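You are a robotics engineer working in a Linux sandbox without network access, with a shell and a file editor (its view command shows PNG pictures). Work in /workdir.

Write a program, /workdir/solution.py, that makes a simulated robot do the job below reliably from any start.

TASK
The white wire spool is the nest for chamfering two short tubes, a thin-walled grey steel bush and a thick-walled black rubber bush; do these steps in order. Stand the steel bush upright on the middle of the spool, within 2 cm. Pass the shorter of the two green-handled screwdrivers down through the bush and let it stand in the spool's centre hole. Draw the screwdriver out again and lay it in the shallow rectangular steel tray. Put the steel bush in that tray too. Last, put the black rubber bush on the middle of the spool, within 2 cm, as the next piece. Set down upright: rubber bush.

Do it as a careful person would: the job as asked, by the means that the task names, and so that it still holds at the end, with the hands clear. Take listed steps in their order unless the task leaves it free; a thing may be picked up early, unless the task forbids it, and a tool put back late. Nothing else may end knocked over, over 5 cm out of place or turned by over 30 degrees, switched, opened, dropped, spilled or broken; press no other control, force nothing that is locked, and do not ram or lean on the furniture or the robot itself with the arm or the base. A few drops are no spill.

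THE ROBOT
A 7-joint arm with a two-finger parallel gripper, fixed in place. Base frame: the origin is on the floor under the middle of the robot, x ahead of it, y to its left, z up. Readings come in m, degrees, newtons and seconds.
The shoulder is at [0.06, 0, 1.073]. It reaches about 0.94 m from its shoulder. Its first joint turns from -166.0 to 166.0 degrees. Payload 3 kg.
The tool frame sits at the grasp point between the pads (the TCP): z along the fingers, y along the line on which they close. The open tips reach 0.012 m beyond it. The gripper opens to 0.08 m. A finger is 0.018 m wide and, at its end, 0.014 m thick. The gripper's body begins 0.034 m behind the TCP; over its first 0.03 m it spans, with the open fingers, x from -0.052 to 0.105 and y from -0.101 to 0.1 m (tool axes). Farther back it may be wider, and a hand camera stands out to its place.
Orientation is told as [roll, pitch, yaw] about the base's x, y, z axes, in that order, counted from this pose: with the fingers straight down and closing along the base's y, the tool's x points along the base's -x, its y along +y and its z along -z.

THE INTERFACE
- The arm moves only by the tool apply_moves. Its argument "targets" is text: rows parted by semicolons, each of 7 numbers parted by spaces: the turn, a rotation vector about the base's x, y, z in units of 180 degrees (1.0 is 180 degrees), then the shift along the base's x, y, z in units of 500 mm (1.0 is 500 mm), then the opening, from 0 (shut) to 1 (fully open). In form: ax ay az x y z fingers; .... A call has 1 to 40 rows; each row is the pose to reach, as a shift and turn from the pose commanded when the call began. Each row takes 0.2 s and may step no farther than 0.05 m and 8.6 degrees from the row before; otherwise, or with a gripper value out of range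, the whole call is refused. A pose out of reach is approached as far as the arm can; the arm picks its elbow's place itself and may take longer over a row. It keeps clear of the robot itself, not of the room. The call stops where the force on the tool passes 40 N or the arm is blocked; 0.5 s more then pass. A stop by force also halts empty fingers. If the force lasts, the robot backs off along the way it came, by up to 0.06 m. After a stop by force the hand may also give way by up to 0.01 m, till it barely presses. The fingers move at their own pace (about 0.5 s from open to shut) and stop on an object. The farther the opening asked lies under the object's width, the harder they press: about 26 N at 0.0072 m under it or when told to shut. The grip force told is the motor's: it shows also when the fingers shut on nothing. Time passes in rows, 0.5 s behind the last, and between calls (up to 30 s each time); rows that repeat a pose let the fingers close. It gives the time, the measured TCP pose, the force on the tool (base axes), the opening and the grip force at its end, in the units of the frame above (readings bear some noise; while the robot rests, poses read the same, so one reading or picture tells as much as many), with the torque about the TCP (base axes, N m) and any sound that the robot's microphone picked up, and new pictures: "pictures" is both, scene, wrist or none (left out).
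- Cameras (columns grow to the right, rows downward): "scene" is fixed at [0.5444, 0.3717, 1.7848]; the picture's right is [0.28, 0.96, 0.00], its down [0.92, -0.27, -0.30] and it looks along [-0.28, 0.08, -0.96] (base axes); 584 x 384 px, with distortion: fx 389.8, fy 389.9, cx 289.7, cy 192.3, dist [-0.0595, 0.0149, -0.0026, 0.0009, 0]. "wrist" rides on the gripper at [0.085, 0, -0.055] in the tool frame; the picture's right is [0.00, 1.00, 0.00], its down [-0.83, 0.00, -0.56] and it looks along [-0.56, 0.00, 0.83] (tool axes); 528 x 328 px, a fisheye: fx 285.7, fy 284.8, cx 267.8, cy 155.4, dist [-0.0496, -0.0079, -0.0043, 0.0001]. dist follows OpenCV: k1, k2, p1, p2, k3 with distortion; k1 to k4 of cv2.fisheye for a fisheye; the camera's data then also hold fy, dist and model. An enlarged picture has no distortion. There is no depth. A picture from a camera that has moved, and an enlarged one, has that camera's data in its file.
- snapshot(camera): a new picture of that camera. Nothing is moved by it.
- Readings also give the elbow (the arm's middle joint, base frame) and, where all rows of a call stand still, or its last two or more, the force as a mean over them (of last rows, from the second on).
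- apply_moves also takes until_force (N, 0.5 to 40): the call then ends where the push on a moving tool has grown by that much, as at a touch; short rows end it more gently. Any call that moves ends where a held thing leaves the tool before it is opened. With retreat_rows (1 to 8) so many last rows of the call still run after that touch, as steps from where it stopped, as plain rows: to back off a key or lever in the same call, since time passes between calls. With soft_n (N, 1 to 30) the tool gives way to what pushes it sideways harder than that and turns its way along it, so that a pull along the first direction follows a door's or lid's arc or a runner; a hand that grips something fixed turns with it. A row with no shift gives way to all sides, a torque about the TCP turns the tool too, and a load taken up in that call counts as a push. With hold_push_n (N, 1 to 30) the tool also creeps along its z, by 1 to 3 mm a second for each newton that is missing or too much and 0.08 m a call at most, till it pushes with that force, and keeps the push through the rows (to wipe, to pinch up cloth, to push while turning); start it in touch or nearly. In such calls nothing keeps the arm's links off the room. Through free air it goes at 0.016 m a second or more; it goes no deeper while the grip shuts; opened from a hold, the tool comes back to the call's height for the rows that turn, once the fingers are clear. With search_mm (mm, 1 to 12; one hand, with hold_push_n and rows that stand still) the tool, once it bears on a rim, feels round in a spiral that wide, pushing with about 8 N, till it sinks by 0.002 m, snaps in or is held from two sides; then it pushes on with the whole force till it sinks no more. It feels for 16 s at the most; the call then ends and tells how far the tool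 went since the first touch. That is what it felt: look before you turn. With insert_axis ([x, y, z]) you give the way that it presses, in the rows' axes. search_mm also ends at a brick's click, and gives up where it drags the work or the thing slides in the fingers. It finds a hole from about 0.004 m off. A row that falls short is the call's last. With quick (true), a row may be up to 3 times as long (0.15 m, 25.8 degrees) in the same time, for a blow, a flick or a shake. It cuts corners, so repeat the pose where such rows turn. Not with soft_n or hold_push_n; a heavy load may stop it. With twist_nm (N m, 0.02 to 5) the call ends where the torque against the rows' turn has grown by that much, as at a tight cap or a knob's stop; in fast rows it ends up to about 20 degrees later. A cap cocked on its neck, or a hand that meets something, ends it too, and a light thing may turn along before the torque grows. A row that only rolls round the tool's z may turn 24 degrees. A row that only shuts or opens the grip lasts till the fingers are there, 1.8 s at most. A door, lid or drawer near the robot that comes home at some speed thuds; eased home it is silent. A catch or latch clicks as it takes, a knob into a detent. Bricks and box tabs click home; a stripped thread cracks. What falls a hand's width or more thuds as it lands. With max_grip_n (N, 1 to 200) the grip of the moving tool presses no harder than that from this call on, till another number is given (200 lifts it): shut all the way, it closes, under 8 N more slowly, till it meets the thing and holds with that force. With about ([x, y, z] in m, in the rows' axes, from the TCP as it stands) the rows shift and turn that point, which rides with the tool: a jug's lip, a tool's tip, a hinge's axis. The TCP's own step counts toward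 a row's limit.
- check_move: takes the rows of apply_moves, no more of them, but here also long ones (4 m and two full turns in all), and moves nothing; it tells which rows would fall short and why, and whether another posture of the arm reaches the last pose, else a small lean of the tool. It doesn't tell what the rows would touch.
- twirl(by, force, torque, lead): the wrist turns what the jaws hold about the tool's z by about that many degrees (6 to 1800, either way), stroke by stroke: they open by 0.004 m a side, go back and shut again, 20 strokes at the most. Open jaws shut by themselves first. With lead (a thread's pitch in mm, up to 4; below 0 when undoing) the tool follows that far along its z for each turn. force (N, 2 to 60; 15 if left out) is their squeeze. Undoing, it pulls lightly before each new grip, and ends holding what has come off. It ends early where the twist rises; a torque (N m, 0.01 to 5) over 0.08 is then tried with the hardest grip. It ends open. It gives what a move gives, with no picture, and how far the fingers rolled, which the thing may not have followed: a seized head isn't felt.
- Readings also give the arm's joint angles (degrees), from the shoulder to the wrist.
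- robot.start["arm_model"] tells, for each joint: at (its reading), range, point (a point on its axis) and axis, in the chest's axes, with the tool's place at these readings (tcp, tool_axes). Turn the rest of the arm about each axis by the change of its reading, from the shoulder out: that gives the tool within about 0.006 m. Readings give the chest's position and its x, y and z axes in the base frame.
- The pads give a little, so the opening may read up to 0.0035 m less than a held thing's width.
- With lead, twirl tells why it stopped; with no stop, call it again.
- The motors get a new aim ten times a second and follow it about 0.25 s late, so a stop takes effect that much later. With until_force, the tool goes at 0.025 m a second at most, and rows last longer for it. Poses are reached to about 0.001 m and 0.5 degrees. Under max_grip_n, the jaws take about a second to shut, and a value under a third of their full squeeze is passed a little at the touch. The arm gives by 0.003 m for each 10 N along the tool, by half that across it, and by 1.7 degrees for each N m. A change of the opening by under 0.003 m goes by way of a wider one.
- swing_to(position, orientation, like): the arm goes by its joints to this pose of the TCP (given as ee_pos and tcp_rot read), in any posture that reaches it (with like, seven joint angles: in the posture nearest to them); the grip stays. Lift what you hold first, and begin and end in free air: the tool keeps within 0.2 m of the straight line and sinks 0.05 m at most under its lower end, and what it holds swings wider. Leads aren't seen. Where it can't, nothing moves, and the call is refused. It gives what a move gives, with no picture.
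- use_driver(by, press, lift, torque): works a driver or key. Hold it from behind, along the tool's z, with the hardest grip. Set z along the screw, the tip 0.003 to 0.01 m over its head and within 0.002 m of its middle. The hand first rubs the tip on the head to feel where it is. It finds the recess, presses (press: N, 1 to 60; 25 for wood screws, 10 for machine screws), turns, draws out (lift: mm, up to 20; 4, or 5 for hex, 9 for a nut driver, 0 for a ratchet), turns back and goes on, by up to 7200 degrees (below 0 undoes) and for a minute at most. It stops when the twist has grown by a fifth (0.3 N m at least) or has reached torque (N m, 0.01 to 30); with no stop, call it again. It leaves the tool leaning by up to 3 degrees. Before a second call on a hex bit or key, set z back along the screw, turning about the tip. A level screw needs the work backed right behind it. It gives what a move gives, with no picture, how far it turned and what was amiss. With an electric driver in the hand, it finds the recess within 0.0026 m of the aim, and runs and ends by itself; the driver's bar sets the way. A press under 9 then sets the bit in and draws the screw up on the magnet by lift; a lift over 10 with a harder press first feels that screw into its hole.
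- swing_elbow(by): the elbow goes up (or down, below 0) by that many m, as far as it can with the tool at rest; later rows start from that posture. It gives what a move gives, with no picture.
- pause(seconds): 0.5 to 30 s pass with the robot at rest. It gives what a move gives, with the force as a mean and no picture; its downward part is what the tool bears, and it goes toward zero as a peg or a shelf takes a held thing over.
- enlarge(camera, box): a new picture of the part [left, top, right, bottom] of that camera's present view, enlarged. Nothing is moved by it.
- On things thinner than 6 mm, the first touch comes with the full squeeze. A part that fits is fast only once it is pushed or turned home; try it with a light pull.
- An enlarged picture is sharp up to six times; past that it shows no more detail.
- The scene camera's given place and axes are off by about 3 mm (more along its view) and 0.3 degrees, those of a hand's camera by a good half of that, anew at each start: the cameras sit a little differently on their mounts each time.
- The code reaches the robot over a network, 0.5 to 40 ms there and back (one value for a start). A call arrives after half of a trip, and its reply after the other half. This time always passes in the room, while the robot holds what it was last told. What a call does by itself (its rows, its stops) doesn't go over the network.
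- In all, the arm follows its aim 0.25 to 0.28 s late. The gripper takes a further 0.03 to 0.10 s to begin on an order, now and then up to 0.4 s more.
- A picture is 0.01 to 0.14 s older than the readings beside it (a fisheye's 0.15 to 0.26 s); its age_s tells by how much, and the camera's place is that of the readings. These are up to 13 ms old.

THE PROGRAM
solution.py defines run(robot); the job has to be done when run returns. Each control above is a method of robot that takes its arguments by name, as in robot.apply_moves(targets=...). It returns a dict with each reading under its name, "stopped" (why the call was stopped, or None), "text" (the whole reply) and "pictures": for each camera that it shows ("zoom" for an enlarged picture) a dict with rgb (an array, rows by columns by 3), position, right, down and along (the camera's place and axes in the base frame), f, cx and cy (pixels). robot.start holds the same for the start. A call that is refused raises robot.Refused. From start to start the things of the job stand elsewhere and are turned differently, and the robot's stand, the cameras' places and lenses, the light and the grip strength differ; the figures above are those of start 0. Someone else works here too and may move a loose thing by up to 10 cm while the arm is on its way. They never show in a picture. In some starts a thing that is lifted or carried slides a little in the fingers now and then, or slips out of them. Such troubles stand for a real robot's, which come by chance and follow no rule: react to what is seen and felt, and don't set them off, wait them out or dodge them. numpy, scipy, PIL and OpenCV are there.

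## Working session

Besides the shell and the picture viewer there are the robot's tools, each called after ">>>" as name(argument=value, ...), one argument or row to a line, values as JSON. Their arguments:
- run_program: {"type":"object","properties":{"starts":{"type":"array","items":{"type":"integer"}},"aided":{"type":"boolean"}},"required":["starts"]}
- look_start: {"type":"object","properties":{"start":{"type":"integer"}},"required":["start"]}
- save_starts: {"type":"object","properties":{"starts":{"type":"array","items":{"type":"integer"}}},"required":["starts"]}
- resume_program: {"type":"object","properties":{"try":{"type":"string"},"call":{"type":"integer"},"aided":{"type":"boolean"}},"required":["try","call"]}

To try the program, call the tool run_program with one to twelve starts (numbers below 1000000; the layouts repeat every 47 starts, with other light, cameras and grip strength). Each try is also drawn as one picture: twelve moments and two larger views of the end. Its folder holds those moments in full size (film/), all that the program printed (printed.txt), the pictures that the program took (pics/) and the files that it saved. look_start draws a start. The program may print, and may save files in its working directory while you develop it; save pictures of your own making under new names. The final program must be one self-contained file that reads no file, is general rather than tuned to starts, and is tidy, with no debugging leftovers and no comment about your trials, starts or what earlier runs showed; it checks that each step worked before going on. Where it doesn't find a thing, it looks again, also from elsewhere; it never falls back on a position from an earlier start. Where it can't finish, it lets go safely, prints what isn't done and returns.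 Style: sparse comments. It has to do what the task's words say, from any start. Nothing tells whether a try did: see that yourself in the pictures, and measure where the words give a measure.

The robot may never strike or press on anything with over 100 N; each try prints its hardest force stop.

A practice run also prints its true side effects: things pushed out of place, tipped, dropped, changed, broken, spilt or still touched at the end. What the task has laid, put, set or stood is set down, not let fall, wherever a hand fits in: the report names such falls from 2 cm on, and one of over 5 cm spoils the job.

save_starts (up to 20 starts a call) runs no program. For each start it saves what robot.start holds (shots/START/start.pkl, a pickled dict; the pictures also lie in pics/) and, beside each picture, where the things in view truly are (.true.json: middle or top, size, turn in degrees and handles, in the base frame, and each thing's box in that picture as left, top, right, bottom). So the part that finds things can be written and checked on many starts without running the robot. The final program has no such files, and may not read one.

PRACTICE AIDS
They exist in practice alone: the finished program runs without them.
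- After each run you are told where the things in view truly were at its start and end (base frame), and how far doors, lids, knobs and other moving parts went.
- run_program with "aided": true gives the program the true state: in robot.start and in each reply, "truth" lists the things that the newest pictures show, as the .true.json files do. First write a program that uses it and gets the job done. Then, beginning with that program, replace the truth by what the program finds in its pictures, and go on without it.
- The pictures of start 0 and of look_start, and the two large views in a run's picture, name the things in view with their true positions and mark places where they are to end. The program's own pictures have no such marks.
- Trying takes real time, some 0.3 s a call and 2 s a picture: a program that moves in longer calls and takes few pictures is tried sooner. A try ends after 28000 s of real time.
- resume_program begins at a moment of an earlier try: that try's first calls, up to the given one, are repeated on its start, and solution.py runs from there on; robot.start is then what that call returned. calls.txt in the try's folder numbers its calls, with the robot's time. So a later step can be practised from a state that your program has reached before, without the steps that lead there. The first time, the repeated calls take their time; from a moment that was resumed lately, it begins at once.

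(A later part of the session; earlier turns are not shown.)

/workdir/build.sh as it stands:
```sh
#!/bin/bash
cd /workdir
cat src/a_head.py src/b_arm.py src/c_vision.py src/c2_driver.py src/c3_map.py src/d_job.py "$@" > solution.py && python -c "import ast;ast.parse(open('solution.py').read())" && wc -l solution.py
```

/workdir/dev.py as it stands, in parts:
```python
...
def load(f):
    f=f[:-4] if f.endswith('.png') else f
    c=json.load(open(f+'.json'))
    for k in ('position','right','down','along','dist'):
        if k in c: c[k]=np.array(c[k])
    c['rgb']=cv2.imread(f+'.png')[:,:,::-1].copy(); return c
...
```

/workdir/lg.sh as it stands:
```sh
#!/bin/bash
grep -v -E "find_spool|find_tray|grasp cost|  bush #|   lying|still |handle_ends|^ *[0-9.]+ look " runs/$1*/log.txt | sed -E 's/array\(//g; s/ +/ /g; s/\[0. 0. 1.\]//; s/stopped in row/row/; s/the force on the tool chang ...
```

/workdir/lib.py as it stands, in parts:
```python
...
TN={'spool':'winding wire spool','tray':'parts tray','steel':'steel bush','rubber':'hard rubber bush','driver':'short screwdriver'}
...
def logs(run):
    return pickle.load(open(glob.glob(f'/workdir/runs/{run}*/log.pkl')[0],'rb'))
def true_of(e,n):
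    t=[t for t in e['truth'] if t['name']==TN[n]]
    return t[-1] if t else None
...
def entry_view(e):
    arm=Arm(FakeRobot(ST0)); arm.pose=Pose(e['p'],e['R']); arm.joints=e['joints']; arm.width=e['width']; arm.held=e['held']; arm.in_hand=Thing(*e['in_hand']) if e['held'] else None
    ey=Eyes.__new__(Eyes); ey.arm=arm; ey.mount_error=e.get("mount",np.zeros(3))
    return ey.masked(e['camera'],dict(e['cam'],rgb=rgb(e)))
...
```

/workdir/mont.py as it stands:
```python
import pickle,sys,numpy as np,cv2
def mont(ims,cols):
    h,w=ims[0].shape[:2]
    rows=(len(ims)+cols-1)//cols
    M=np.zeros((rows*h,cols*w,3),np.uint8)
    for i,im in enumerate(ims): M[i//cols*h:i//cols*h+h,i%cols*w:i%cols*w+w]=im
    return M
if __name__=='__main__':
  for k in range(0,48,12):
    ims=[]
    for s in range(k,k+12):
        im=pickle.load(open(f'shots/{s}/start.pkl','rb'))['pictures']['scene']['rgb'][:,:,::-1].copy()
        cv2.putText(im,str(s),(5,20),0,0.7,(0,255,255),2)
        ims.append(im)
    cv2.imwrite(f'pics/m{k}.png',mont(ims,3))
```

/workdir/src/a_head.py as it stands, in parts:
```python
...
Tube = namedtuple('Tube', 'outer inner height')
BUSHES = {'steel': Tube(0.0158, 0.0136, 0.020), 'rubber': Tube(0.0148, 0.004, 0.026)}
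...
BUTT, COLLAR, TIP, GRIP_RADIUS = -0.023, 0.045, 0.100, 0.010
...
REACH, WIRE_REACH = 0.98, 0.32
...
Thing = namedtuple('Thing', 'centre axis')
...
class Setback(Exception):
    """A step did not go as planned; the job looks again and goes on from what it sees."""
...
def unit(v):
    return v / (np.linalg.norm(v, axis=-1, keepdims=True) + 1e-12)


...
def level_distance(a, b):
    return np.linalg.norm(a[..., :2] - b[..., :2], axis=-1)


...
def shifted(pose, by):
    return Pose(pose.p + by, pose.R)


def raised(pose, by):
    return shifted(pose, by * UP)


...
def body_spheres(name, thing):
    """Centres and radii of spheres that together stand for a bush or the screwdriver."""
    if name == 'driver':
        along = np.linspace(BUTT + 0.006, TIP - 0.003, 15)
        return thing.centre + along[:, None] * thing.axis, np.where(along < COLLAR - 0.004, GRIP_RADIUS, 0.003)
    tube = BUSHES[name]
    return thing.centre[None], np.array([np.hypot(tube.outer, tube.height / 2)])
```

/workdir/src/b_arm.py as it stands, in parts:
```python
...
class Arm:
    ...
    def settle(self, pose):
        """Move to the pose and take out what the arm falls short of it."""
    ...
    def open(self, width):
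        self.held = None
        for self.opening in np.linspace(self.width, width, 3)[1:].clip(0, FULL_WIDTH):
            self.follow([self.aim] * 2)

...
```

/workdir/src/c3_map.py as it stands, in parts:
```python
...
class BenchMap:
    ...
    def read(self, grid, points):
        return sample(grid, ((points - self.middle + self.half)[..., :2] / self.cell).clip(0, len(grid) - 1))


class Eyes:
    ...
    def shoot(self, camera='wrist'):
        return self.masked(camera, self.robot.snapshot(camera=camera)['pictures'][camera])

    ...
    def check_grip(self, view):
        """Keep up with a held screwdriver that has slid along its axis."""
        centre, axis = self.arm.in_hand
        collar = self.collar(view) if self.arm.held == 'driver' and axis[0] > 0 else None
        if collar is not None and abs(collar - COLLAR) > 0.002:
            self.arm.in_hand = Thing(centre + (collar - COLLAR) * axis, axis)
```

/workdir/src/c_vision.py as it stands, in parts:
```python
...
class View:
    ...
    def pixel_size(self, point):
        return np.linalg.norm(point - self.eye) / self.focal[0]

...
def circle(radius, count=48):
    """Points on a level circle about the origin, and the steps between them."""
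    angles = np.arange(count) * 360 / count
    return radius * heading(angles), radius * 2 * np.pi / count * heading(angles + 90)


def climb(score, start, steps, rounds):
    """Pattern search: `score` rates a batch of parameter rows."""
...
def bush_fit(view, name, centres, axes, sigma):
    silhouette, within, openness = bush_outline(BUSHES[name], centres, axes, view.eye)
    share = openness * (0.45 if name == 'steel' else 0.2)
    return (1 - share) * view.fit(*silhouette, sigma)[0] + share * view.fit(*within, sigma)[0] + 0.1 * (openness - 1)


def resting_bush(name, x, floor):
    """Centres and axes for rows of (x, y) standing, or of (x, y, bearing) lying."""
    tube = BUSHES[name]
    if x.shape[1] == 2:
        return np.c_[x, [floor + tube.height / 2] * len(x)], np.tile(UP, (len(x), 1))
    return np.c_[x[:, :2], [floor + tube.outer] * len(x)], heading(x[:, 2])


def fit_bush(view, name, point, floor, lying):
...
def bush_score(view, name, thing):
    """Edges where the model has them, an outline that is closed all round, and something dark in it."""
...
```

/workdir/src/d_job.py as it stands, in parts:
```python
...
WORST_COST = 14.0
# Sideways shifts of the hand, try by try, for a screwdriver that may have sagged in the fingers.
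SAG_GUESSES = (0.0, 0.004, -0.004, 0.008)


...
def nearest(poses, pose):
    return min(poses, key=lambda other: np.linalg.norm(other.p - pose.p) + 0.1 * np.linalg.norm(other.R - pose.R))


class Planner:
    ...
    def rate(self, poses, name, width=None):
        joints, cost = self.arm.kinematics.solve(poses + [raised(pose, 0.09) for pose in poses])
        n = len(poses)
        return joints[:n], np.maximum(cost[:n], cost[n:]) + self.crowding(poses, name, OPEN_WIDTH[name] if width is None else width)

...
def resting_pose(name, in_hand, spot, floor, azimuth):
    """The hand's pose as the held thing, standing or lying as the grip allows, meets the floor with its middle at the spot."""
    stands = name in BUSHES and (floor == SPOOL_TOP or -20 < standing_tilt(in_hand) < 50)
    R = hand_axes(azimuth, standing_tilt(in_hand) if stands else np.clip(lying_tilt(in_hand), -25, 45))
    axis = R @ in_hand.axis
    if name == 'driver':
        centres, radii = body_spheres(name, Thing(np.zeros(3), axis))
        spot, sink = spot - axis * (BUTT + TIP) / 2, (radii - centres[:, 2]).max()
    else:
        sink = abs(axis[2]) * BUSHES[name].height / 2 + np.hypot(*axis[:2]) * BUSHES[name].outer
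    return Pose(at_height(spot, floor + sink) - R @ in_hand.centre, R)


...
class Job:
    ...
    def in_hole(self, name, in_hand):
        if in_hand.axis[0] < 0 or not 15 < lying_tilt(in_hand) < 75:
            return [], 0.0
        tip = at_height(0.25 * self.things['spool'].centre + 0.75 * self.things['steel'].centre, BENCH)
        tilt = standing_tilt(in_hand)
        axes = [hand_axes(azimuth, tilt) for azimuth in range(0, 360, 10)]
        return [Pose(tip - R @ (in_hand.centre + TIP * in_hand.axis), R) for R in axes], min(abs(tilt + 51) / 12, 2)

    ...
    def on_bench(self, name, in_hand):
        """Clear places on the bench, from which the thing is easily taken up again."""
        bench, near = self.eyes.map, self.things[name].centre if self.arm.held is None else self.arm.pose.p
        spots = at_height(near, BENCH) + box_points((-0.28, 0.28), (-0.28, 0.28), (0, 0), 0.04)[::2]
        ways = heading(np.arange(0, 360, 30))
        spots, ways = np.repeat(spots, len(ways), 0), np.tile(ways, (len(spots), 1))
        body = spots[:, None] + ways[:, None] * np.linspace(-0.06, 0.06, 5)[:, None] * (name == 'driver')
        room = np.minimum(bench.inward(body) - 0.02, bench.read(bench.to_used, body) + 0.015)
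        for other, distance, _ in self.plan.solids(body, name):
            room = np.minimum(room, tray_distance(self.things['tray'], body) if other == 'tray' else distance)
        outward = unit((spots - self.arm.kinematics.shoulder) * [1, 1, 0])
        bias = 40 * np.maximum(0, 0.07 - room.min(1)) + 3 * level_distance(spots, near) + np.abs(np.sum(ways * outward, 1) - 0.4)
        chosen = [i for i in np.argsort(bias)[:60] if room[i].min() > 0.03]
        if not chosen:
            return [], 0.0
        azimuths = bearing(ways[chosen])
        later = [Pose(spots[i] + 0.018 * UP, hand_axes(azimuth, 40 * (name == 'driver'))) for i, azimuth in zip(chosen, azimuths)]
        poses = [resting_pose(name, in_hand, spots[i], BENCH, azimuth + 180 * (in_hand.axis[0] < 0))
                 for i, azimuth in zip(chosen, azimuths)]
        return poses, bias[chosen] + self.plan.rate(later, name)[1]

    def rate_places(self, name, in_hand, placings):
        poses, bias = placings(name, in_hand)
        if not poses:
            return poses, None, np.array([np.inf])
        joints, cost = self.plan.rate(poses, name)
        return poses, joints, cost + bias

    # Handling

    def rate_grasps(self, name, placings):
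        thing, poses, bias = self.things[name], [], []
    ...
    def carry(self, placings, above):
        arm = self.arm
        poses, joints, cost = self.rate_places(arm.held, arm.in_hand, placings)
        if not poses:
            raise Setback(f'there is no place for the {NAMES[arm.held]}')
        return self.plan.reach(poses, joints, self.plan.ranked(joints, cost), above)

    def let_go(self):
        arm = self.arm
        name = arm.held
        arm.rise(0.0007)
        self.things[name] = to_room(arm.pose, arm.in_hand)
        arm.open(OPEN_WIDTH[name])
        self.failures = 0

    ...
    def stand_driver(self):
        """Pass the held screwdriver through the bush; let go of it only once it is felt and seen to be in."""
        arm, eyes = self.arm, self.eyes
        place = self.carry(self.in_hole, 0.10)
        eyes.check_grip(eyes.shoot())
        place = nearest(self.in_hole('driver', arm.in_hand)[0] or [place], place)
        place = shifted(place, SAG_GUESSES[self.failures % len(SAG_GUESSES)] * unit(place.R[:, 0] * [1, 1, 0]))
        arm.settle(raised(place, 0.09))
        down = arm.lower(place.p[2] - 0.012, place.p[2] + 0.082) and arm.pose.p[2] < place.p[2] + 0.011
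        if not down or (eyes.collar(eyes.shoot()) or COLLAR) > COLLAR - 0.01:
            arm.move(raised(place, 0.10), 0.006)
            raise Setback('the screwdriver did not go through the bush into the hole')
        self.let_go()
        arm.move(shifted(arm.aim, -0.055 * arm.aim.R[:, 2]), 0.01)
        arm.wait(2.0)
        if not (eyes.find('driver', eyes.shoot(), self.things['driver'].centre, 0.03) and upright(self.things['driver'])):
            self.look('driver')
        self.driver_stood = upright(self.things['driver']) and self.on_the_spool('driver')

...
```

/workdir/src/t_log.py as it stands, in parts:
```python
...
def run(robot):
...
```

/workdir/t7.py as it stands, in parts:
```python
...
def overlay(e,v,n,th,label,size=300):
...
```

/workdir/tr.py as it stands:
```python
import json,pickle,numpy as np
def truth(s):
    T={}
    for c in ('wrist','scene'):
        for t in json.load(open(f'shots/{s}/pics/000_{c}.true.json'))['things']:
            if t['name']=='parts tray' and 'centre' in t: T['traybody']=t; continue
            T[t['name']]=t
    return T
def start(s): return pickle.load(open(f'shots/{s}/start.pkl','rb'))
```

```bash
cd /workdir && cp -r src old/src_011 && python - <<'E'
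import re
p='src/d_job.py'; s=open(p).read()
s=s.replace("""# Sideways shifts of the hand, try by try, for a screwdriver that may have sagged in the fingers.
SAG_GUESSES = (0.0, 0.004, -0.004, 0.008)
""","""# Degrees by which the screwdriver is taken to have sagged in the fingers, attempt by attempt.
SAG_GUESSES = (0, 6, 12)
""")
s=s.replace("""        centres, radii = body_spheres(name, Thing(np.zeros(3), axis))
        spot, sink = spot - axis * (BUTT + TIP) / 2, (radii - centres[:, 2]).max()
""","""        spot, sink = spot - axis * (BUTT + TIP) / 2, GRIP_RADIUS
""")
s=s.replace("""        joints, cost = self.plan.rate(poses, name)
        return poses, joints, cost + bias

""","""        joints, cost = self.plan.rate(poses, name)
        axis = poses[0].R @ in_hand.axis
        slant = min(abs(axis[2]), np.hypot(*axis[:2]))
        return poses, joints, cost + bias + 15 * slant

""")
s=s.replace("""        place = self.carry(self.in_hole, 0.10)
        eyes.check_grip(eyes.shoot())
        place = nearest(self.in_hole('driver', arm.in_hand)[0] or [place], place)
        place = shifted(place, SAG_GUESSES[self.failures % len(SAG_GUESSES)] * unit(place.R[:, 0] * [1, 1, 0]))
        arm.settle(raised(place, 0.09))
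""","""        place = self.carry(self.in_hole, 0.10)
        eyes.check_grip(eyes.shoot())
        sag = Rotation.from_euler('y', -SAG_GUESSES[self.failures], degrees=True)
        sagged = Thing(arm.in_hand.centre, sag.apply(arm.in_hand.axis))
        place = nearest(self.in_hole('driver', sagged)[0] or [place], place)
        arm.settle(raised(place, 0.09))
""")
s=s.replace("""            raise Setback('the screwdriver did not go through the bush into the hole')
        self.let_go()
""","""            raise Setback('the screwdriver did not go through the bush into the hole')
        arm.in_hand = sagged
        self.let_go()
""")
s=s.replace("""        bias = 40 * np.maximum(0, 0.07 - room.min(1)) + 3 * level_distance(spots, near) + np.abs(np.sum(ways * outward, 1) - 0.4)
""","""        bias = 40 * np.maximum(0, 0.07 - room.min(1)) + 3 * level_distance(spots, near) + np.abs(np.sum(ways * outward, 1) - 0.4)
        bias += 8 * np.maximum(0, WIRE_REACH - 0.08 - level_distance(spots, self.things['spool'].centre))
""")
open(p,'w').write(s)
E
./build.sh src/t_log.py; ./lg.sh 011_start30 | sed -n 1,200p
```

```text
1725 solution.py
 0.0 find spool #-1 True [0.263 0.476 0.815] [6.9 1.3] tilt 0 [0.76, 0.815]
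 0.0 find tray #-1 True [0.552 0.619 0.785] [-0.399 0.917 0. ] [4.7 0.2] tilt None None
 0.0 find driver #-1 True [0.273 0.706 0.77 ] [-0.708 -0.706 0. ] [6.6 0.2 0. ] tilt 0 [0.76, 0.78]
 0.0 survey ['spool', 'tray', 'steel', 'rubber', 'driver'] missing [] [('spool', [6.9, 1.3])), ('tray', [4.7, 0.2])), ('steel', [6.8, 1. , 0. ])), ('rubber', [7.8, 0.6, 0
 7.8 find spool #2 True [0.255 0.476 0.815] [-1.1 0.6] tilt 0 [0.76, 0.815]
 13.2 find spool #3 True [0.257 0.479 0.815] [0.7 3.9] tilt 0 [0.76, 0.815]
 21.2 find spool #4 True [0.257 0.475 0.815] [1. 0.2] tilt 0 [0.76, 0.815]
 21.2 mount [0.256 0.477] [1.343 0.882 0.564] [[0.255, 0.476]), [0.257, 0.479]), [0.257, 0.475])]
 21.2 pick steel on_spool (33s)
 25.0 find steel #6 True [0.128 0.54 0.77 ]  [ 1. -0. 0.] tilt 0 [0.76, 0.78]
 28.6 find steel #7 True [0.129 0.54 0.77 ]  [1.6 0.4 0. ] tilt 0 [0.76, 0.78]
 34.0 lower False -0.4 mm above end
 35.5 grip 0.0310 [ 0.98 -0. 4.495] [-0.005 0. -1. ]
 37.3 put on_spool spool (58s)
 40.2 inhand steel #8 w 0.0310 [ 0.98 -0. 4.495] ang -90.3 toolerr ([ 1.505, 0.215, -0.508]), 'tilt', 0, [0.863, 0.883])
 40.2 find spool #8 False 
 42.9 find spool #9 True [0.256 0.476 0.815] [0.4 1.4] tilt 0 [0.76, 0.815]
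 45.6 inhand steel #10 w 0.0310 [ 0.98 -0. 4.495] ang -90.3 toolerr ([1.815, 0.336, 0.18 ]), 'tilt', 0, [0.865, 0.885])
 45.6 find spool #10 False 
 52.0 STOP row 10: force [0.2547, 0.4765, 0.8295] [0.1, -0.7, 0.3] 0.031
 52.0 lower True 12.0 mm above end
 52.0 let_go (98s)
 58.6 find spool #11 True [0.254 0.475 0.815] [-1.6 -0.4] tilt 0 [0.76, 0.815]
 58.6 find steel #12 True [0.254 0.476 0.825]  [-0.2 -0.9 0. ] tilt 0 [0.815, 0.835]
 58.6 pick driver in_hole (110s)
 69.1 find driver #13 True [0.265 0.706 0.77 ] [-0.704 -0.71 0. ] [-0.9 -0.1 0. ] tilt 0 [0.76, 0.78]
 69.1 wire #13 225
 73.3 wire #14 265
 73.3 best_drag ([0.015, 0.026, 0. ]), np.float64(0.7051900330481473)) hindrance 7.0
 87.6 STOP row 8: force [0.265, 0.7069, 0.7917] [0.1, 0.7, 0.3] 0.0
 87.6 lower True 7.7 mm above end
 89.7 DRAG [0.015 0.026 0. ] [0.279 0.733 0.792]
 99.3 find driver #15 True [0.277 0.725 0.77 ] [-0.706 -0.709 0. ] [-0.5 0.2 0. ] tilt 0 [0.76, 0.78]
 99.3 wire #15 170
 102.3 wire #16 195
 109.2 find driver #17 True [0.276 0.725 0.77 ] [-0.705 -0.709 0. ] [-1.4 -0.4 0. ] tilt 0 [0.76, 0.78]
 114.6 lower False 0.3 mm above end
 116.1 grip 0.0187 [-1.034 -0. 4.899] [ 1. -0. 0.002]
 117.9 put on_bench None (195s)
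 126.7 collar 46.6
 126.7 inhand driver #18 w 0.0187 [-1.034 -0. 4.899] ang 0.1 toolerr ([ 0.9 , -0.101, -0.097]), 'tilt', 0, [0.809, 0.829])
 134.4 STOP row 11: force [0.2769, 0.6504, 0.7762] [0.8, -0.3, 1.1] 0.0187
 134.4 lower True 13.3 mm above end
 134.4 let_go (224s)
 141.7 find driver #19 True [0.275 0.65 0.77 ] [ 1. -0. 0.] [0.5 0.1 0. ] tilt 2 [0.758, 0.782]
 141.7 pick driver in_hole (237s)
 145.4 find driver #20 True [0.275 0.65 0.77 ] [1. 0.006 0. ] [0.5 0.5 0. ] tilt 2 [0.758, 0.782]
 145.4 wire #20 335
 148.2 wire #21 335
 148.2 best_drag ([0.03, 0. , 0. ]), np.float64(0.45581260961747566)) hindrance 7.0
 159.7 STOP row 6: force [0.2771, 0.651, 0.7934] [-0.4, -0.2, 0.6] 0.0
 159.7 lower True 9.4 mm above end
 161.9 DRAG [0.03 0. 0. ] [0.306 0.651 0.792]
 168.1 find driver #22 True [0.303 0.651 0.77 ] [ 1. -0.001 0. ] [0.1 0.9 0. ] tilt 0 [0.76, 0.78]
 168.1 wire #22 445
 170.9 wire #23 465
 174.5 find driver #24 True [0.304 0.65 0.77 ] [1. 0.003 0. ] [1.1 0.2 0. ] tilt 0 [0.76, 0.78]
 181.9 lower False -1.1 mm above end
 183.5 grip 0.0189 [-4.061 -0. 4.947] [ 0.769 -0. 0.639]
 185.2 stand_driver (305s)
 192.3 collar 45.1
 192.3 inhand driver #25 w 0.0189 [-4.061 -0. 4.947] ang 39.7 toolerr ([1.07 , 0.438, 0.745]), 'tilt', 90, [0.86, 0.983])
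 204.1 STOP row 20: force [0.2581, 0.4805, 0.8586] [0.3, -0.2, 0.2] 0.0189
 204.1 lower True 10.6 mm above end
 204.1 collar 23.8
 204.1 let_go (338s)
 209.4 standing 0.75 [0.253 0.475 0.86 ] [ 0.013 0.025 -1. ]
 209.4 find driver #27 True [0.253 0.475 0.86 ] [ 0.013 0.025 -1. ] [0.8 0.9 0.5] tilt 90 [0.76, 0.882]
 215.9 find tray #28 True [0.552 0.622 0.785] [-0.393 0.92 0. ] [5.4 2.6] tilt 0 [0.76, 0.785]
 215.9 pick driver in_tray (356s)
 221.6 find spool #29 True [0.255 0.476 0.815] [-0.9 1.4] tilt 0 [0.76, 0.815]
 221.6 standing 0.88 [0.254 0.477 0.86 ] [-0.001 0.007 -1. ]
 221.6 find driver #29 True [0.254 0.477 0.86 ] [-0.001 0.007 -1. ] [1.1 1.9 0.5] tilt 90 [0.76, 0.882]
 227.5 standing 0.81 [0.251 0.476 0.86 ] [ 0.059 -0.027 -0.998]
 227.5 find driver #30 True [0.251 0.476 0.86 ] [ 0.059 -0.027 -0.998] [0.5 0. 0.4] tilt 90 [0.76, 0.882]
 231.9 lower False -0.1 mm above end
 233.4 grip 0.0194 [-2.763 -0. 6.509] [ 0.933 -0. 0.359]
 237.6 collar 46.0
 237.6 inhand driver #31 w 0.0194 [-2.763 -0. 6.509] ang 21.1 toolerr ([-0.029, -0.046, -0.653]), 'tilt', 90, [0.86, 0.982])
 237.6 put in_tray tray (389s)
 244.8 collar 48.1
 244.8 inhand driver #32 w 0.0191 [ 0.13 -0. 7.623] ang 21.1 toolerr ([ 1.078, -0.41 , -1.192]), 'tilt', 89, [0.807, 0.836])
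 253.4 STOP row 11: force [0.5445, 0.5628, 0.7824] [0.4, 0.9, -0.1] 0.0191
 253.4 lower True 13.3 mm above end
 253.4 let_go (416s)
 260.5 find driver #33 True [0.546 0.566 0.774] [0.45 0.893 0. ] [0.6 1.4 0. ] tilt 90 [0.764, 0.784]
 260.5 pick steel in_tray (425s)
 265.3 find spool #34 True [0.255 0.477 0.815] [-0.9 2.1] tilt 0 [0.76, 0.815]
 265.3 find steel #35 True [0.255 0.477 0.825]  [0.6 1.1 0. ] tilt 0 [0.815, 0.835]
 265.3 wire #35 205
 267.8 find steel #36 True [0.255 0.478 0.825]  [0.8 1.5 0. ] tilt 0 [0.815, 0.835]
 273.2 lower False -0.7 mm above end
 274.8 grip 0.0320 [-0.289 0. 4.403] [-0.003 0. -1. ]
 276.5 put in_tray tray (448s)
 281.7 inhand steel #37 w 0.0320 [-0.289 0. 4.403] ang -90.2 toolerr ([ 1.153, -0.152, -0.606]), 'tilt', 0, [0.812, 0.832])
 289.4 STOP row 10: force [0.5052, 0.6407, 0.7787] [-0.3, -0.8, 0.3] 0.032
 289.4 lower True 12.3 mm above end
 289.4 let_go (474s)
 295.7 find steel #39 True [0.504 0.64 0.774]  [0.3 0.4 0. ] tilt 0 [0.764, 0.784]
 295.7 pick rubber on_spool (485s)
 301.4 find rubber #41 True [0.507 0.252 0.773]  [ 0.8 -0.6 0. ] tilt 0 [0.76, 0.786]
 303.7 find rubber #43 False 
 306.2 find rubber #45 True [0.507 0.253 0.773]  [ 0.8 -0.2 0. ] tilt 0 [0.76, 0.786]
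 308.5 find rubber #46 False 
 311.1 find rubber #48 True [0.507 0.252 0.773]  [ 0.8 -0.6 0. ] tilt 0 [0.76, 0.786]
 313.3 find rubber #49 False 
 319.1 lower False 0.2 mm above end
 320.6 grip 0.0265 [-0.851 -0. 4.199] [ 0.002 0. -1. ]
 322.4 put on_spool spool (535s)
 326.9 inhand rubber #50 w 0.0256 [-0.851 -0. 4.199] ang -89.9 toolerr ([ 0.984, -0.702, -0.299]), 'tilt', 0, [0.865, 0.891])
 326.9 find spool #50 False 
 328.6 find spool #51 True [0.256 0.477 0.815] [-0.3 1.8] tilt 0 [0.76, 0.815]
 330.2 inhand rubber #52 w 0.0256 [-0.851 -0. 4.199] ang -89.9 toolerr ([ 1.28 , -0.414, -0.101]), 'tilt', 0, [0.864, 0.89])
 330.2 find spool #52 True [0.255 0.477 0.815] [-0.8 2.3] tilt 0 [0.76, 0.815]
 336.5 STOP row 10: force [0.2559, 0.4777, 0.8324] [-0.4, -0.4, 1.3] 0.0256
 336.5 lower True 12.2 mm above end
 336.5 let_go (567s)
 342.8 find spool #53 False 
 342.8 find rubber #54 True [0.255 0.476 0.828]  [ 0.5 -0.5 0. ] tilt 0 [0.815, 0.841]
 347.0 find tray #55 True [0.551 0.622 0.785] [-0.388 0.922 0. ] [3.7 2.7] tilt 0 [0.76, 0.785]
 349.7 find driver #56 True [0.546 0.566 0.774] [0.449 0.893 0. ] [0.3 1.3 0. ] tilt 90 [0.764, 0.784]
 351.7 find steel #58 True [0.504 0.64 0.774]  [0.4 0.1 0. ] tilt 0 [0.764, 0.784]
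 351.7 leave (592s)
 356.5 end (597s)
```

```bash
cd /workdir && grep -n "SAG_GUESSES\|slant" src/d_job.py && python sh.py r011_start30 8 10 43 46 49 50 53 28 55 2>&1 | tail -3; cat sh.py
```

```text
6:SAG_GUESSES = (0, 6, 12)
385:        slant = min(abs(axis[2]), np.hypot(*axis[:2]))
386:        return poses, joints, cost + bias + 15 * slant
510:        sag = Rotation.from_euler('y', -SAG_GUESSES[self.failures], degrees=True)
554:        if arm.held and (arm.held != step.name or in_the_way or self.failures >= len(SAG_GUESSES)
from lib import *
ims=[]
for a in sys.argv[1:]:
    if '_' in a or len(a)==3 and a[0]=='0' or a[0]=='r': run=a.lstrip('r'); L=logs(run); continue
    ims.append(tile(L[int(a)],f'{run}#{a}'))
cv2.imwrite('pics/a.png',mont(ims,4))
```

View /workdir/pics/a.png

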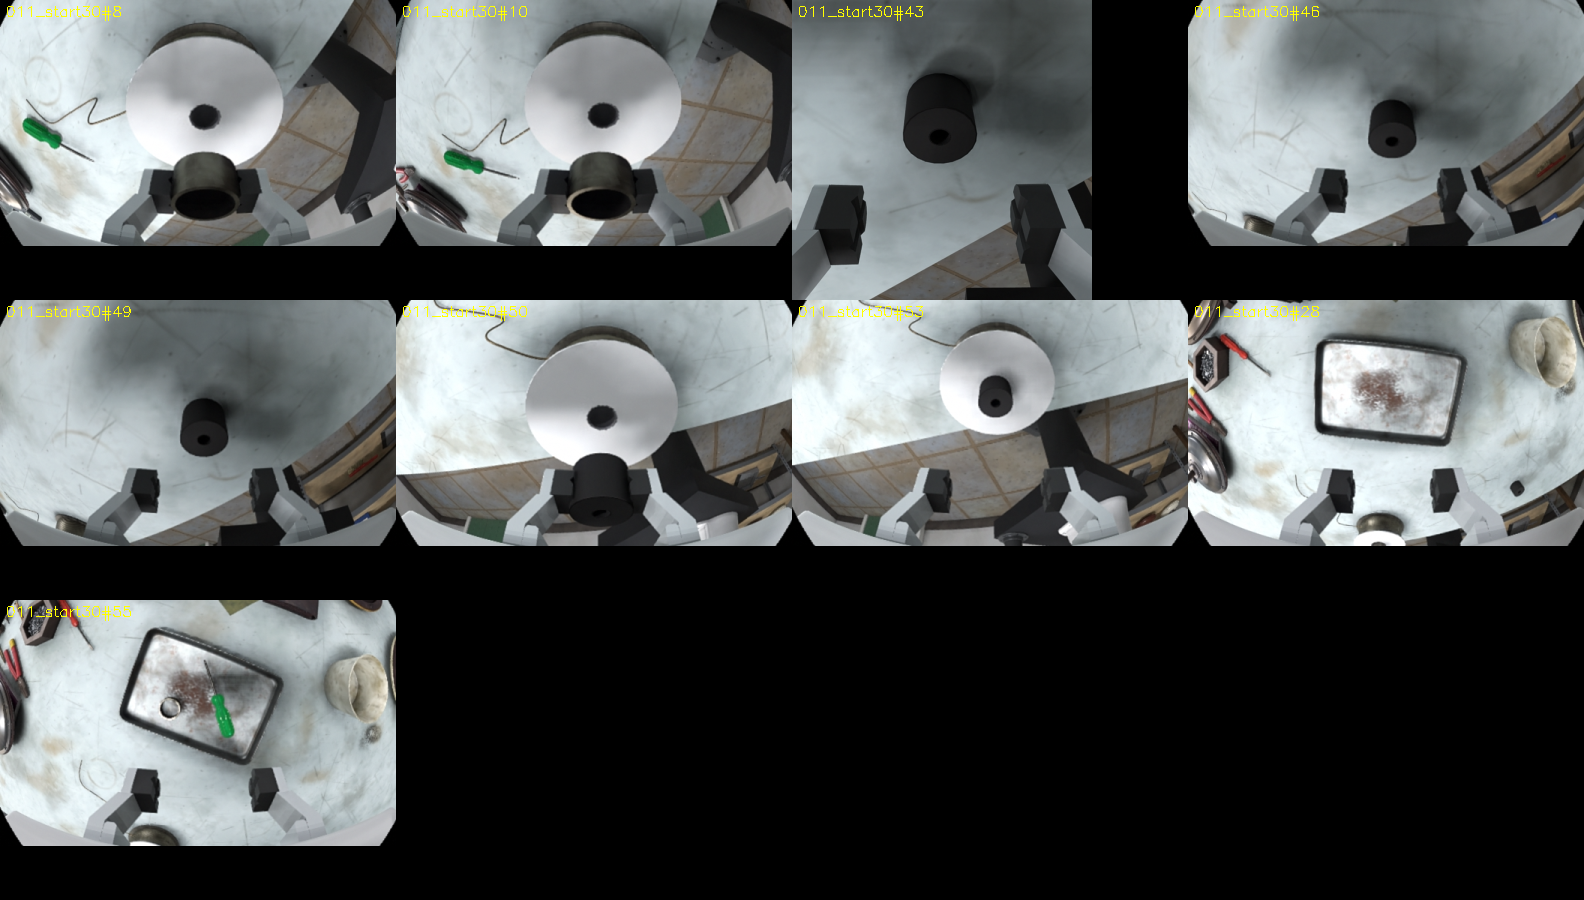

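```bash
cd /workdir && grep -E -B3 "False $" runs/011_start30*/log.txt | grep -E "bush #|find_spool|False" | cut -c1-150
```

```text
(no output)
```

```bash
cd /workdir && grep -E -B4 "False" runs/011_start30*/log.txt | grep -E "bush #|find_spool|find .*False" | cut -c1-150; cat t7.py t18.py
```

```text
  28.6     bush #7 0.52 steel up [0.129 0.54  0.77 ]
  40.2     find_spool ['0.17', '0.14', '-0.36']
  40.2   find spool #8 False  
  42.9     find_spool ['0.43', '0.00', '-0.33']
  45.6     find_spool ['0.29', '0.13', '-0.52']
  45.6   find spool #10 False  
 267.8     bush #36 0.51 steel up [0.255 0.478 0.825]
 303.7     bush #42 0.33 steel up [0.503 0.253 0.77 ]
 303.7     bush #43 0.35 steel up [0.503 0.252 0.77 ]
 303.7     bush #43 0.33 steel up [0.503 0.253 0.77 ]
 303.7   find rubber #43 False  
 308.5     bush #46 0.32 steel up [0.504 0.253 0.77 ]
 308.5     bush #46 0.32 steel up [0.504 0.253 0.77 ]
 308.5     bush #46 0.32 steel up [0.504 0.253 0.77 ]
 308.5   find rubber #46 False  
 313.3     bush #49 0.34 steel up [0.504 0.253 0.77 ]
 313.3     bush #49 0.34 steel up [0.504 0.253 0.77 ]
 313.3     bush #49 0.34 steel up [0.504 0.253 0.77 ]
 313.3   find rubber #49 False  
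 326.9     find_spool ['0.25', '0.11', '-0.07']
 326.9   find spool #50 False  
 342.8     find_spool ['0.33', '-0.30', '-0.37']
 342.8   find spool #53 False  
from lib import *
def overlay(e,v,n,th,label,size=300):
    c=v.project(th.centre); h=int(0.035/v.pixel_size(th.centre)); k=size/(2*h)
    M=np.array([[k,0,size/2-k*c[0]],[0,k,size/2-k*c[1]]])
    im=cv2.warpAffine(rgb(e)[:,:,::-1].copy(),M,(size,size),flags=cv2.INTER_CUBIC)
    im=np.clip(255*(im/255)**0.7,0,255).astype(np.uint8)
    for part,col in zip(bush_outline(BUSHES[n],th.centre[None],th.axis[None],v.eye)[:2],((0,0,255),(0,255,0))):
        for q in v.project(part[0][0]): cv2.circle(im,tuple(np.round((q-c)*k+size/2).astype(int).tolist()),1,col,-1)
    cv2.putText(im,label,(5,16),0,.5,(0,255,255),1)
    return im
if __name__=='__main__':
  ims=[];rows=[]
  for run in sys.argv[1:]:
    L=logs(run)
    for i,e in enumerate(L):
        for p,f in e.get('spots',[]):
            v=entry_view(e); t0=time.time()
            s,n,th=best_bush(v,p,f); dt=time.time()-t0
            T={k:true_of(e,k) for k in BUSHES}
            real=[k for k in BUSHES if T[k] and np.linalg.norm(np.array(T[k]['centre'])-th.centre)<0.02]
            er=(th.centre-T[real[0]]['centre'])*1e3 if real else None
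            rows.append((s,run,i,n,upright(th),real,er,dt,overlay(e,v,n,th,f'{run}#{i} {s:.2f} {n} {real}')))
  rows.sort(key=lambda r:-r[0])
  for r in rows: print('%.2f'%r[0],*r[1:7],'%.2fs'%r[7])
  tr=[r for r in rows if r[5]]; fa=[r for r in rows if not r[5]]
  cv2.imwrite('pics/a.png',mont([r[-1] for r in tr[-10:]+fa[:10]],5))
from lib import *
o=[]
for s in range(0,60):
    st=start(s); v,arm=scene_view(st); T=truth(s)
    if TN['spool'] not in T: continue
    ed=find_bench_edge(v,arm.kinematics.shoulder)
    r=find_spool(v,ed.centre+0.3*ed.axis,0.7); c=tc(T,'spool')
    good=[x[0] for x in r if level_distance(x[1].centre,c)<0.02]; bad=[x[0] for x in r if level_distance(x[1].centre,c)>=0.02]
    o.append((s,round(float(max(good,default=0)),2),round(float(max(bad,default=0)),2)))
print(sorted(o,key=lambda x:x[1])[:8]); print(sorted(o,key=lambda x:-x[2])[:8])
```

```bash
cd /workdir && cat > t20.py <<'E'
from lib import *
from multiprocessing import Pool
def one(run):
    rows=[]
    L=pickle.load(open(run,'rb'))
    for i,e in enumerate(L):
        done=[]
        for p,f in e.get('spots',[]):
            if any(level_distance(p,q)<0.015 for q in done): continue
            done.append(p)
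            v=entry_view(e)
            T={k:true_of(e,k) for k in BUSHES}
            fits={(n,l):fit_bush(v,n,p,f,l) for n in BUSHES for l in (False,True)}
            sc={k:bush_score(v,k[0],th)+0.2*(k[0]=='rubber') for k,th in fits.items()}
            best={n:max(((sc[n,l],l) for l in (False,True))) for n in BUSHES}
            th=fits[max(sc,key=sc.get)]
            real=[k for k in BUSHES if T[k] and np.linalg.norm(np.array(T[k]['centre'])-th.centre)<0.02]
            rows.append(dict(run=run.split('/')[-2],i=i,cam=e['camera'],real=real[0] if real else None,steel=best['steel'],rubber=best['rubber'],fits={k:tuple(x) for k,x in fits.items()},tilt=T[real[0]].get('tilt') if real else None))
    return rows
if __name__=='__main__':
    runs=sorted(glob.glob('runs/*/log.pkl'))
    with Pool(6) as P: rows=sum(P.map(one,runs,1),[])
    pickle.dump(rows,open('t20.pkl','wb')); print(len(rows))
E
nproc; time OMP_NUM_THREADS=1 python t20.py; python -c "import matplotlib" 
```

```text
2
332
real	0m42.753s
user	1m12.747s
sys	0m1.960s
Traceback (most recent call last):
  File "<string>", line 1, in <module>
    import matplotlib
ModuleNotFoundError: No module named 'matplotlib'
```

```bash
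cd /workdir && cat > t21.py <<'E'
from lib import *
from t7 import overlay
rows=pickle.load(open('t20.pkl','rb'))
im=np.full((800,800,3),255,np.uint8)
def P(x,y): return int(x*900+50),int(750-y*800)
for k in np.arange(0,.9,.1):
    cv2.line(im,P(k,0),P(k,.9),(220,)*3); cv2.line(im,P(0,k),P(.9,k),(220,)*3); cv2.putText(im,'%.1f'%k,P(k,-.03),0,.4,(0,0,0)); cv2.putText(im,'%.1f'%k,P(-.05,k),0,.4,(0,0,0))
cv2.line(im,P(0,.2),P(.7,.9),(0,0,0))
for r in rows:
    col={'steel':(255,0,0),'rubber':(0,0,255),None:(0,160,0)}[r['real']]
    cv2.circle(im,P(r['steel'][0],r['rubber'][0]),4,col,-1 if r['cam']=='wrist' else 1)
cv2.imwrite('pics/b.png',im)
ims=[]
rb=sorted([r for r in rows if r['real']=='rubber'],key=lambda r:r['rubber'][0]-r['steel'][0])[:5]
st=sorted([r for r in rows if r['real']=='steel'],key=lambda r:r['steel'][0]-r['rubber'][0])[:5]
for r in rb+st:
    e=logs(r['run'])[r['i']]; v=entry_view(e)
    for n in BUSHES: ims.append(overlay(e,v,n,Thing(*r['fits'][n,r[n][1]]),f"{r['run']}#{r['i']} {n} {r[n][0]:.2f}"))
cv2.imwrite('pics/a.png',mont(ims,4))
E
python t21.py
```

```text
(no output)
```

View /workdir/pics/b.png

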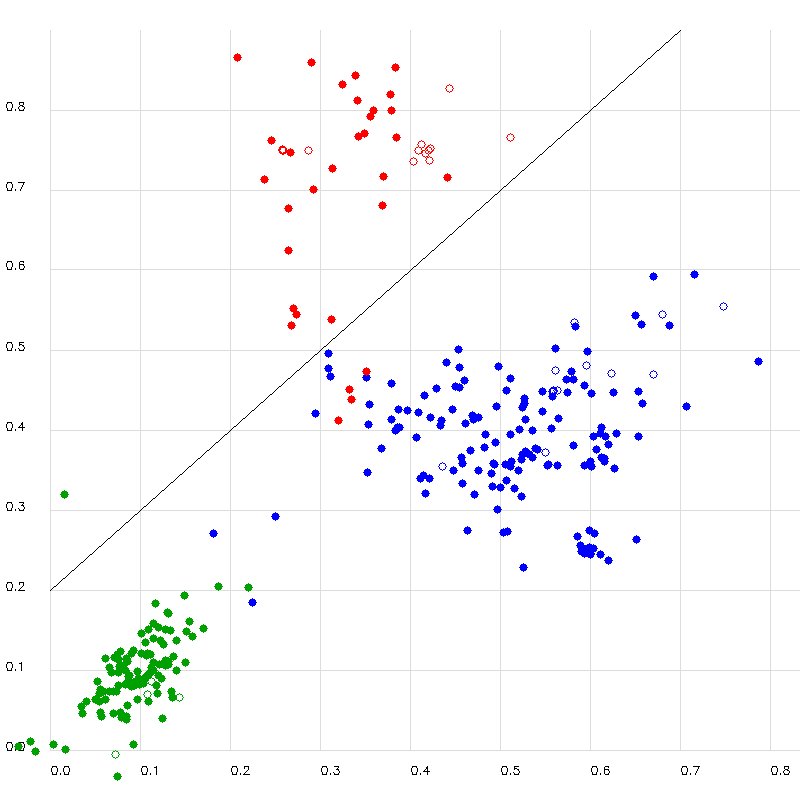

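View /workdir/pics/a.png

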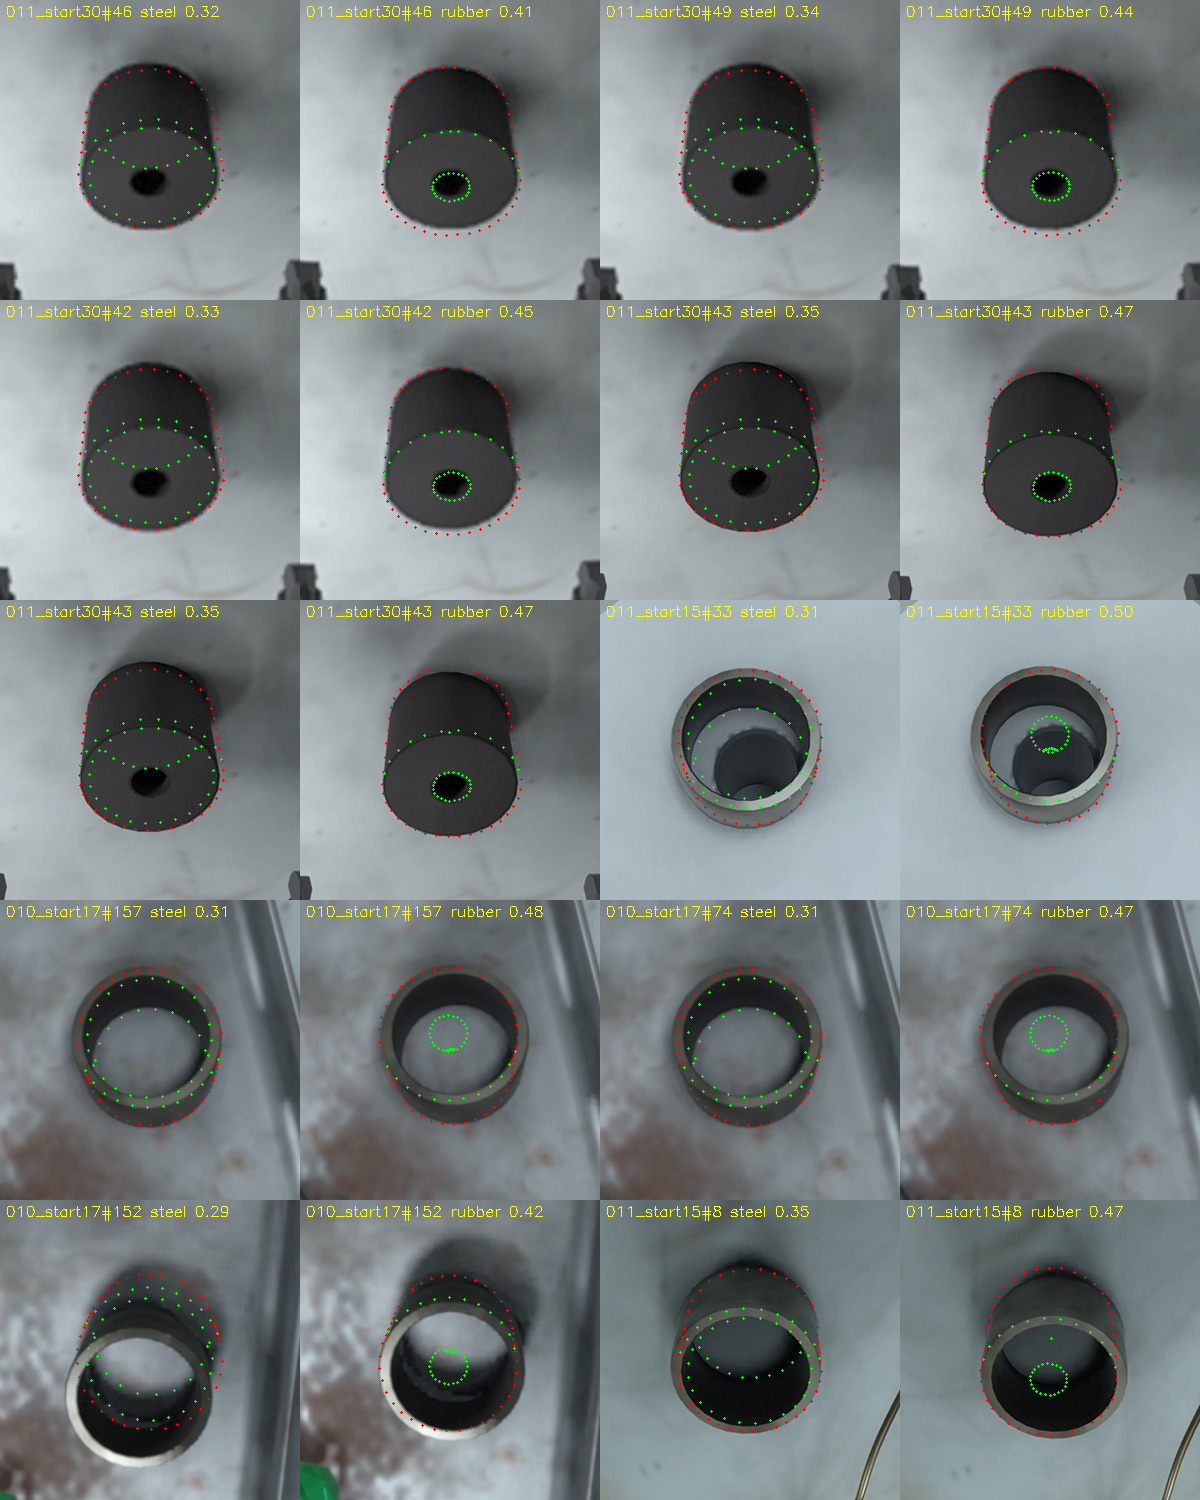

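```bash
cd /workdir && cat > t22.py <<'E'
from lib import *
import lib
rows=pickle.load(open('t20.pkl','rb'))
C={}
def ent(r):
    if r['run'] not in C: C[r['run']]=logs(r['run'])
    return C[r['run']][r['i']]
for n in BUSHES:
    out=[]
    rs=[r for r in rows if r['real']==n and r['cam']=='wrist' and r['run'][:3]=='011' and not r[n][1]]
    for r in rs[::max(1,len(rs)//24)]:
        v=entry_view(ent(r)); th=Thing(*r['fits'][n,False]); t0=BUSHES[n]; floor=th.centre[2]-t0.height/2
        def score(X,blur):
            o=[]
            for x in X:
                BUSHES[n]=Tube(x[2],x[3],t0.height)
                o.append(bush_fit(v,n,*resting_bush(n,x[None,:2],floor),blur/v.pixel_size(th.centre))[0])
            BUSHES[n]=t0
            return np.array(o)
        x=np.r_[th.centre[:2],t0.outer,t0.inner]; s0=score([x],.0004)[0]
        for blur,st in ((.0008,.0005),(.0004,.0002)): x=climb(lambda X:score(X,blur),x,[st]*4,2)
        out.append(x[2:]); print(n,r['run'],r['i'],'px %.2f'%(v.pixel_size(th.centre)*1e3),x[2:]*1e3,'%.2f -> %.2f'%(s0,score([x],.0004)[0]))
    print(n,np.median(out,0)*1e3)
E
python t22.py; python - <<'E'
import json,glob
t=json.load(open(glob.glob('/workdir/shots/0/pics/*scene*.true.json')[0]))
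print([x for x in (t if isinstance(t,list) else t['things']) if 'bush' in x['name']])
E
```

```text
steel 011_start15 8 px 0.23 [16.3 14.2] 0.36 -> 0.61
steel 011_start15 10 px 0.48 [16.45 13.95] 0.53 -> 0.68
steel 011_start15 13 px 0.23 [16.55 14.05] 0.40 -> 0.58
steel 011_start15 22 px 0.31 [16.55 14.2 ] 0.40 -> 0.64
steel 011_start15 25 px 0.31 [16.55 14.2 ] 0.39 -> 0.65
steel 011_start15 28 px 0.30 [16.55 14.1 ] 0.43 -> 0.62
steel 011_start15 33 px 0.23 [16.6 14.1] 0.39 -> 0.69
steel 011_start15 38 px 0.31 [16.55 14.1 ] 0.43 -> 0.64
steel 011_start17 6 px 0.23 [16.15 13.85] 0.54 -> 0.79
steel 011_start17 8 px 0.26 [16.1  13.85] 0.46 -> 0.60
steel 011_start17 11 px 0.23 [16.25 13.95] 0.51 -> 0.71
steel 011_start30 6 px 0.23 [15.8  13.55] 0.67 -> 0.67
steel 011_start30 7 px 0.48 [15.4  13.25] 0.59 -> 0.69
steel 011_start30 12 px 0.23 [15.7  13.55] 0.57 -> 0.59
steel 011_start30 35 px 0.23 [15.7  15.55] 0.62 -> 0.69
steel 011_start30 36 px 0.48 [15.3 15.2] 0.56 -> 0.75
steel 011_start30 39 px 0.23 [15.85 13.45] 0.50 -> 0.51
steel 011_start30 58 px 0.23 [15.7 13.6] 0.54 -> 0.55
steel 011_start31 7 px 0.23 [15.95 13.75] 0.55 -> 0.58
steel 011_start31 9 px 0.25 [15.7  13.45] 0.60 -> 0.62
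steel 011_start31 12 px 0.23 [16.25 13.9 ] 0.54 -> 0.55
steel 011_start31 25 px 0.23 [15.75 13.75] 0.58 -> 0.62
steel 011_start31 26 px 0.48 [15.9  13.35] 0.66 -> 0.67
steel 011_start31 29 px 0.23 [16.1 13.7] 0.53 -> 0.54
steel 011_start31 39 px 0.23 [16.1 13.7] 0.47 -> 0.54
steel 011_start38 7 px 0.23 [15.95 13.7 ] 0.57 -> 0.63
steel 011_start38 9 px 0.48 [15.7 13.1] 0.59 -> 0.64
steel 011_start38 12 px 0.23 [16.1 13.6] 0.57 -> 0.57
steel 011_start6 8 px 0.23 [15.95 13.8 ] 0.53 -> 0.60
steel 011_start6 11 px 0.23 [15.95 13.75] 0.56 -> 0.61
steel 011_start6 14 px 0.23 [15.95 13.75] 0.55 -> 0.59
steel 011_start6 17 px 0.23 [15.95 13.8 ] 0.58 -> 0.67
steel 011_start6 19 px 0.48 [15.8 13.6] 0.68 -> 0.68
steel 011_start6 21 px 0.23 [16.05 13.8 ] 0.50 -> 0.63
steel 011_start6 24 px 0.23 [16.15 13.9 ] 0.47 -> 0.61
steel 011_start6 26 px 0.48 [15.7 13.5] 0.67 -> 0.68
steel 011_start6 29 px 0.23 [16.05 13.8 ] 0.51 -> 0.64
steel 011_start6 34 px 0.31 [16.05 13.7 ] 0.68 -> 0.74
steel [16.    13.775]
rubber 011_start30 41 px 0.24 [14.45  3.95] 0.52 -> 0.74
rubber 011_start30 42 px 0.49 [14.1   3.65] 0.54 -> 0.81
rubber 011_start30 43 px 0.24 [14.3   3.95] 0.47 -> 0.72
rubber 011_start30 43 px 0.24 [14.3   3.95] 0.47 -> 0.72
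rubber 011_start30 45 px 0.23 [14.45  3.95] 0.53 -> 0.72
rubber 011_start30 46 px 0.48 [14.15  3.6 ] 0.51 -> 0.79
rubber 011_start30 48 px 0.23 [14.45  4.05] 0.51 -> 0.72
rubber 011_start30 49 px 0.48 [14.15  3.75] 0.54 -> 0.80
rubber 011_start30 54 px 0.23 [14.55  3.95] 0.55 -> 0.79
rubber 011_start31 31 px 0.23 [14.7  4.1] 0.67 -> 0.72
rubber 011_start31 32 px 0.48 [14.3  4. ] 0.60 -> 0.80
rubber 011_start31 35 px 0.23 [14.7  4.1] 0.70 -> 0.72
rubber [14.375  3.95 ]
[{'name': 'steel bush', 'centre': [0.121, 0.771, 0.77], 'size': [0.033, 0.031, 0.02], 'yaw': -105.0, 'tilt': 0, 'foot_top_z': [0.76, 0.78], 'box': [375, 116, 387, 129]}, {'name': 'hard rubber bush', 'centre': [0.561, 0.319, 0.773], 'size': [0.03, 0.026, 0.026], 'yaw': 148.0, 'tilt': 0, 'foot_top_z': [0.76, 0.786], 'box': [266, 316, 279, 328]}]
```

```bash
cd /workdir && cat > t23.py <<'E'
from lib import *
from collections import Counter
for n in TN:
    print(n,Counter((tuple(truth(s)[TN[n]].get('size',[])),tuple(truth(s)[TN[n]].get('foot_top_z',[]))) for s in range(60) if TN[n] in truth(s)))
for s in (6,15,17,30,31,38): print(s,truth(s)[TN['steel']]['size'],truth(s)[TN['rubber']]['size'],truth(s)[TN['spool']]['size'])
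E
python t23.py; grep -h "grip 0" runs/011*/log.txt | awk '{print $3}' | tr '\n' ' '; grep -h mount runs/011*/log.txt | cut -c1-70
```

```text
spool Counter({((0.112, 0.107, 0.055), (0.76, 0.815)): 45, ((0.112, 0.107, 0.055), (0.759, 0.817)): 9, ((0.112, 0.107, 0.055), (0.76, 0.816)): 2, ((0.112, 0.107, 0.055), (0.76, 0.817)): 2, ((0.112, 0.107, 0.055), (0.759, 0.818)): 1, ((0.112, 0.107, 0.055), (0.76, 0.818)): 1})
tray Counter({((0.214, 0.144), ()): 60})
steel Counter({((0.033, 0.031, 0.02), (0.76, 0.78)): 60})
rubber Counter({((0.03, 0.026, 0.026), (0.76, 0.786)): 60})
driver Counter({((0.123, 0.02, 0.02), (0.76, 0.78)): 60})
6 [0.033, 0.031, 0.02] [0.03, 0.026, 0.026] [0.112, 0.107, 0.055]
15 [0.033, 0.031, 0.02] [0.03, 0.026, 0.026] [0.112, 0.107, 0.055]
17 [0.033, 0.031, 0.02] [0.03, 0.026, 0.026] [0.112, 0.107, 0.055]
30 [0.033, 0.031, 0.02] [0.03, 0.026, 0.026] [0.112, 0.107, 0.055]
31 [0.033, 0.031, 0.02] [0.03, 0.026, 0.026] [0.112, 0.107, 0.055]
38 [0.033, 0.031, 0.02] [0.03, 0.026, 0.026] [0.112, 0.107, 0.055]
0.0322 0.0191 0.0187 0.0194 0.0196 0.0313 0.0189 0.0198 0.0310 0.0187 0.0189 0.0194 0.0320 0.0265 0.0317 0.0191 0.0193 0.0317 0.0291 0.0325 0.0190 0.0198 0.0319 0.0315 0.0193 0.0190   20.5   mount [0.154 0.602] [ 0.295 -0.019 -0.067] [array([0.154, 0.6
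  22.9   mount [0.326 0.486] [ 2.656 -0.271  1.286] [array([0.322, 0.4
  21.2   mount [0.256 0.477] [1.343 0.882 0.564] [array([0.255, 0.476]
  25.6   mount [0.43  0.437] [-0.457 -2.597 -0.209] [array([0.431, 0.4
  25.0   mount [0.414 0.313] [ 0.012  0.102 -0.102] [array([0.414, 0.3
  20.6   mount [0.256 0.446] [0.183 1.033 0.057] [array([0.255, 0.447]
```

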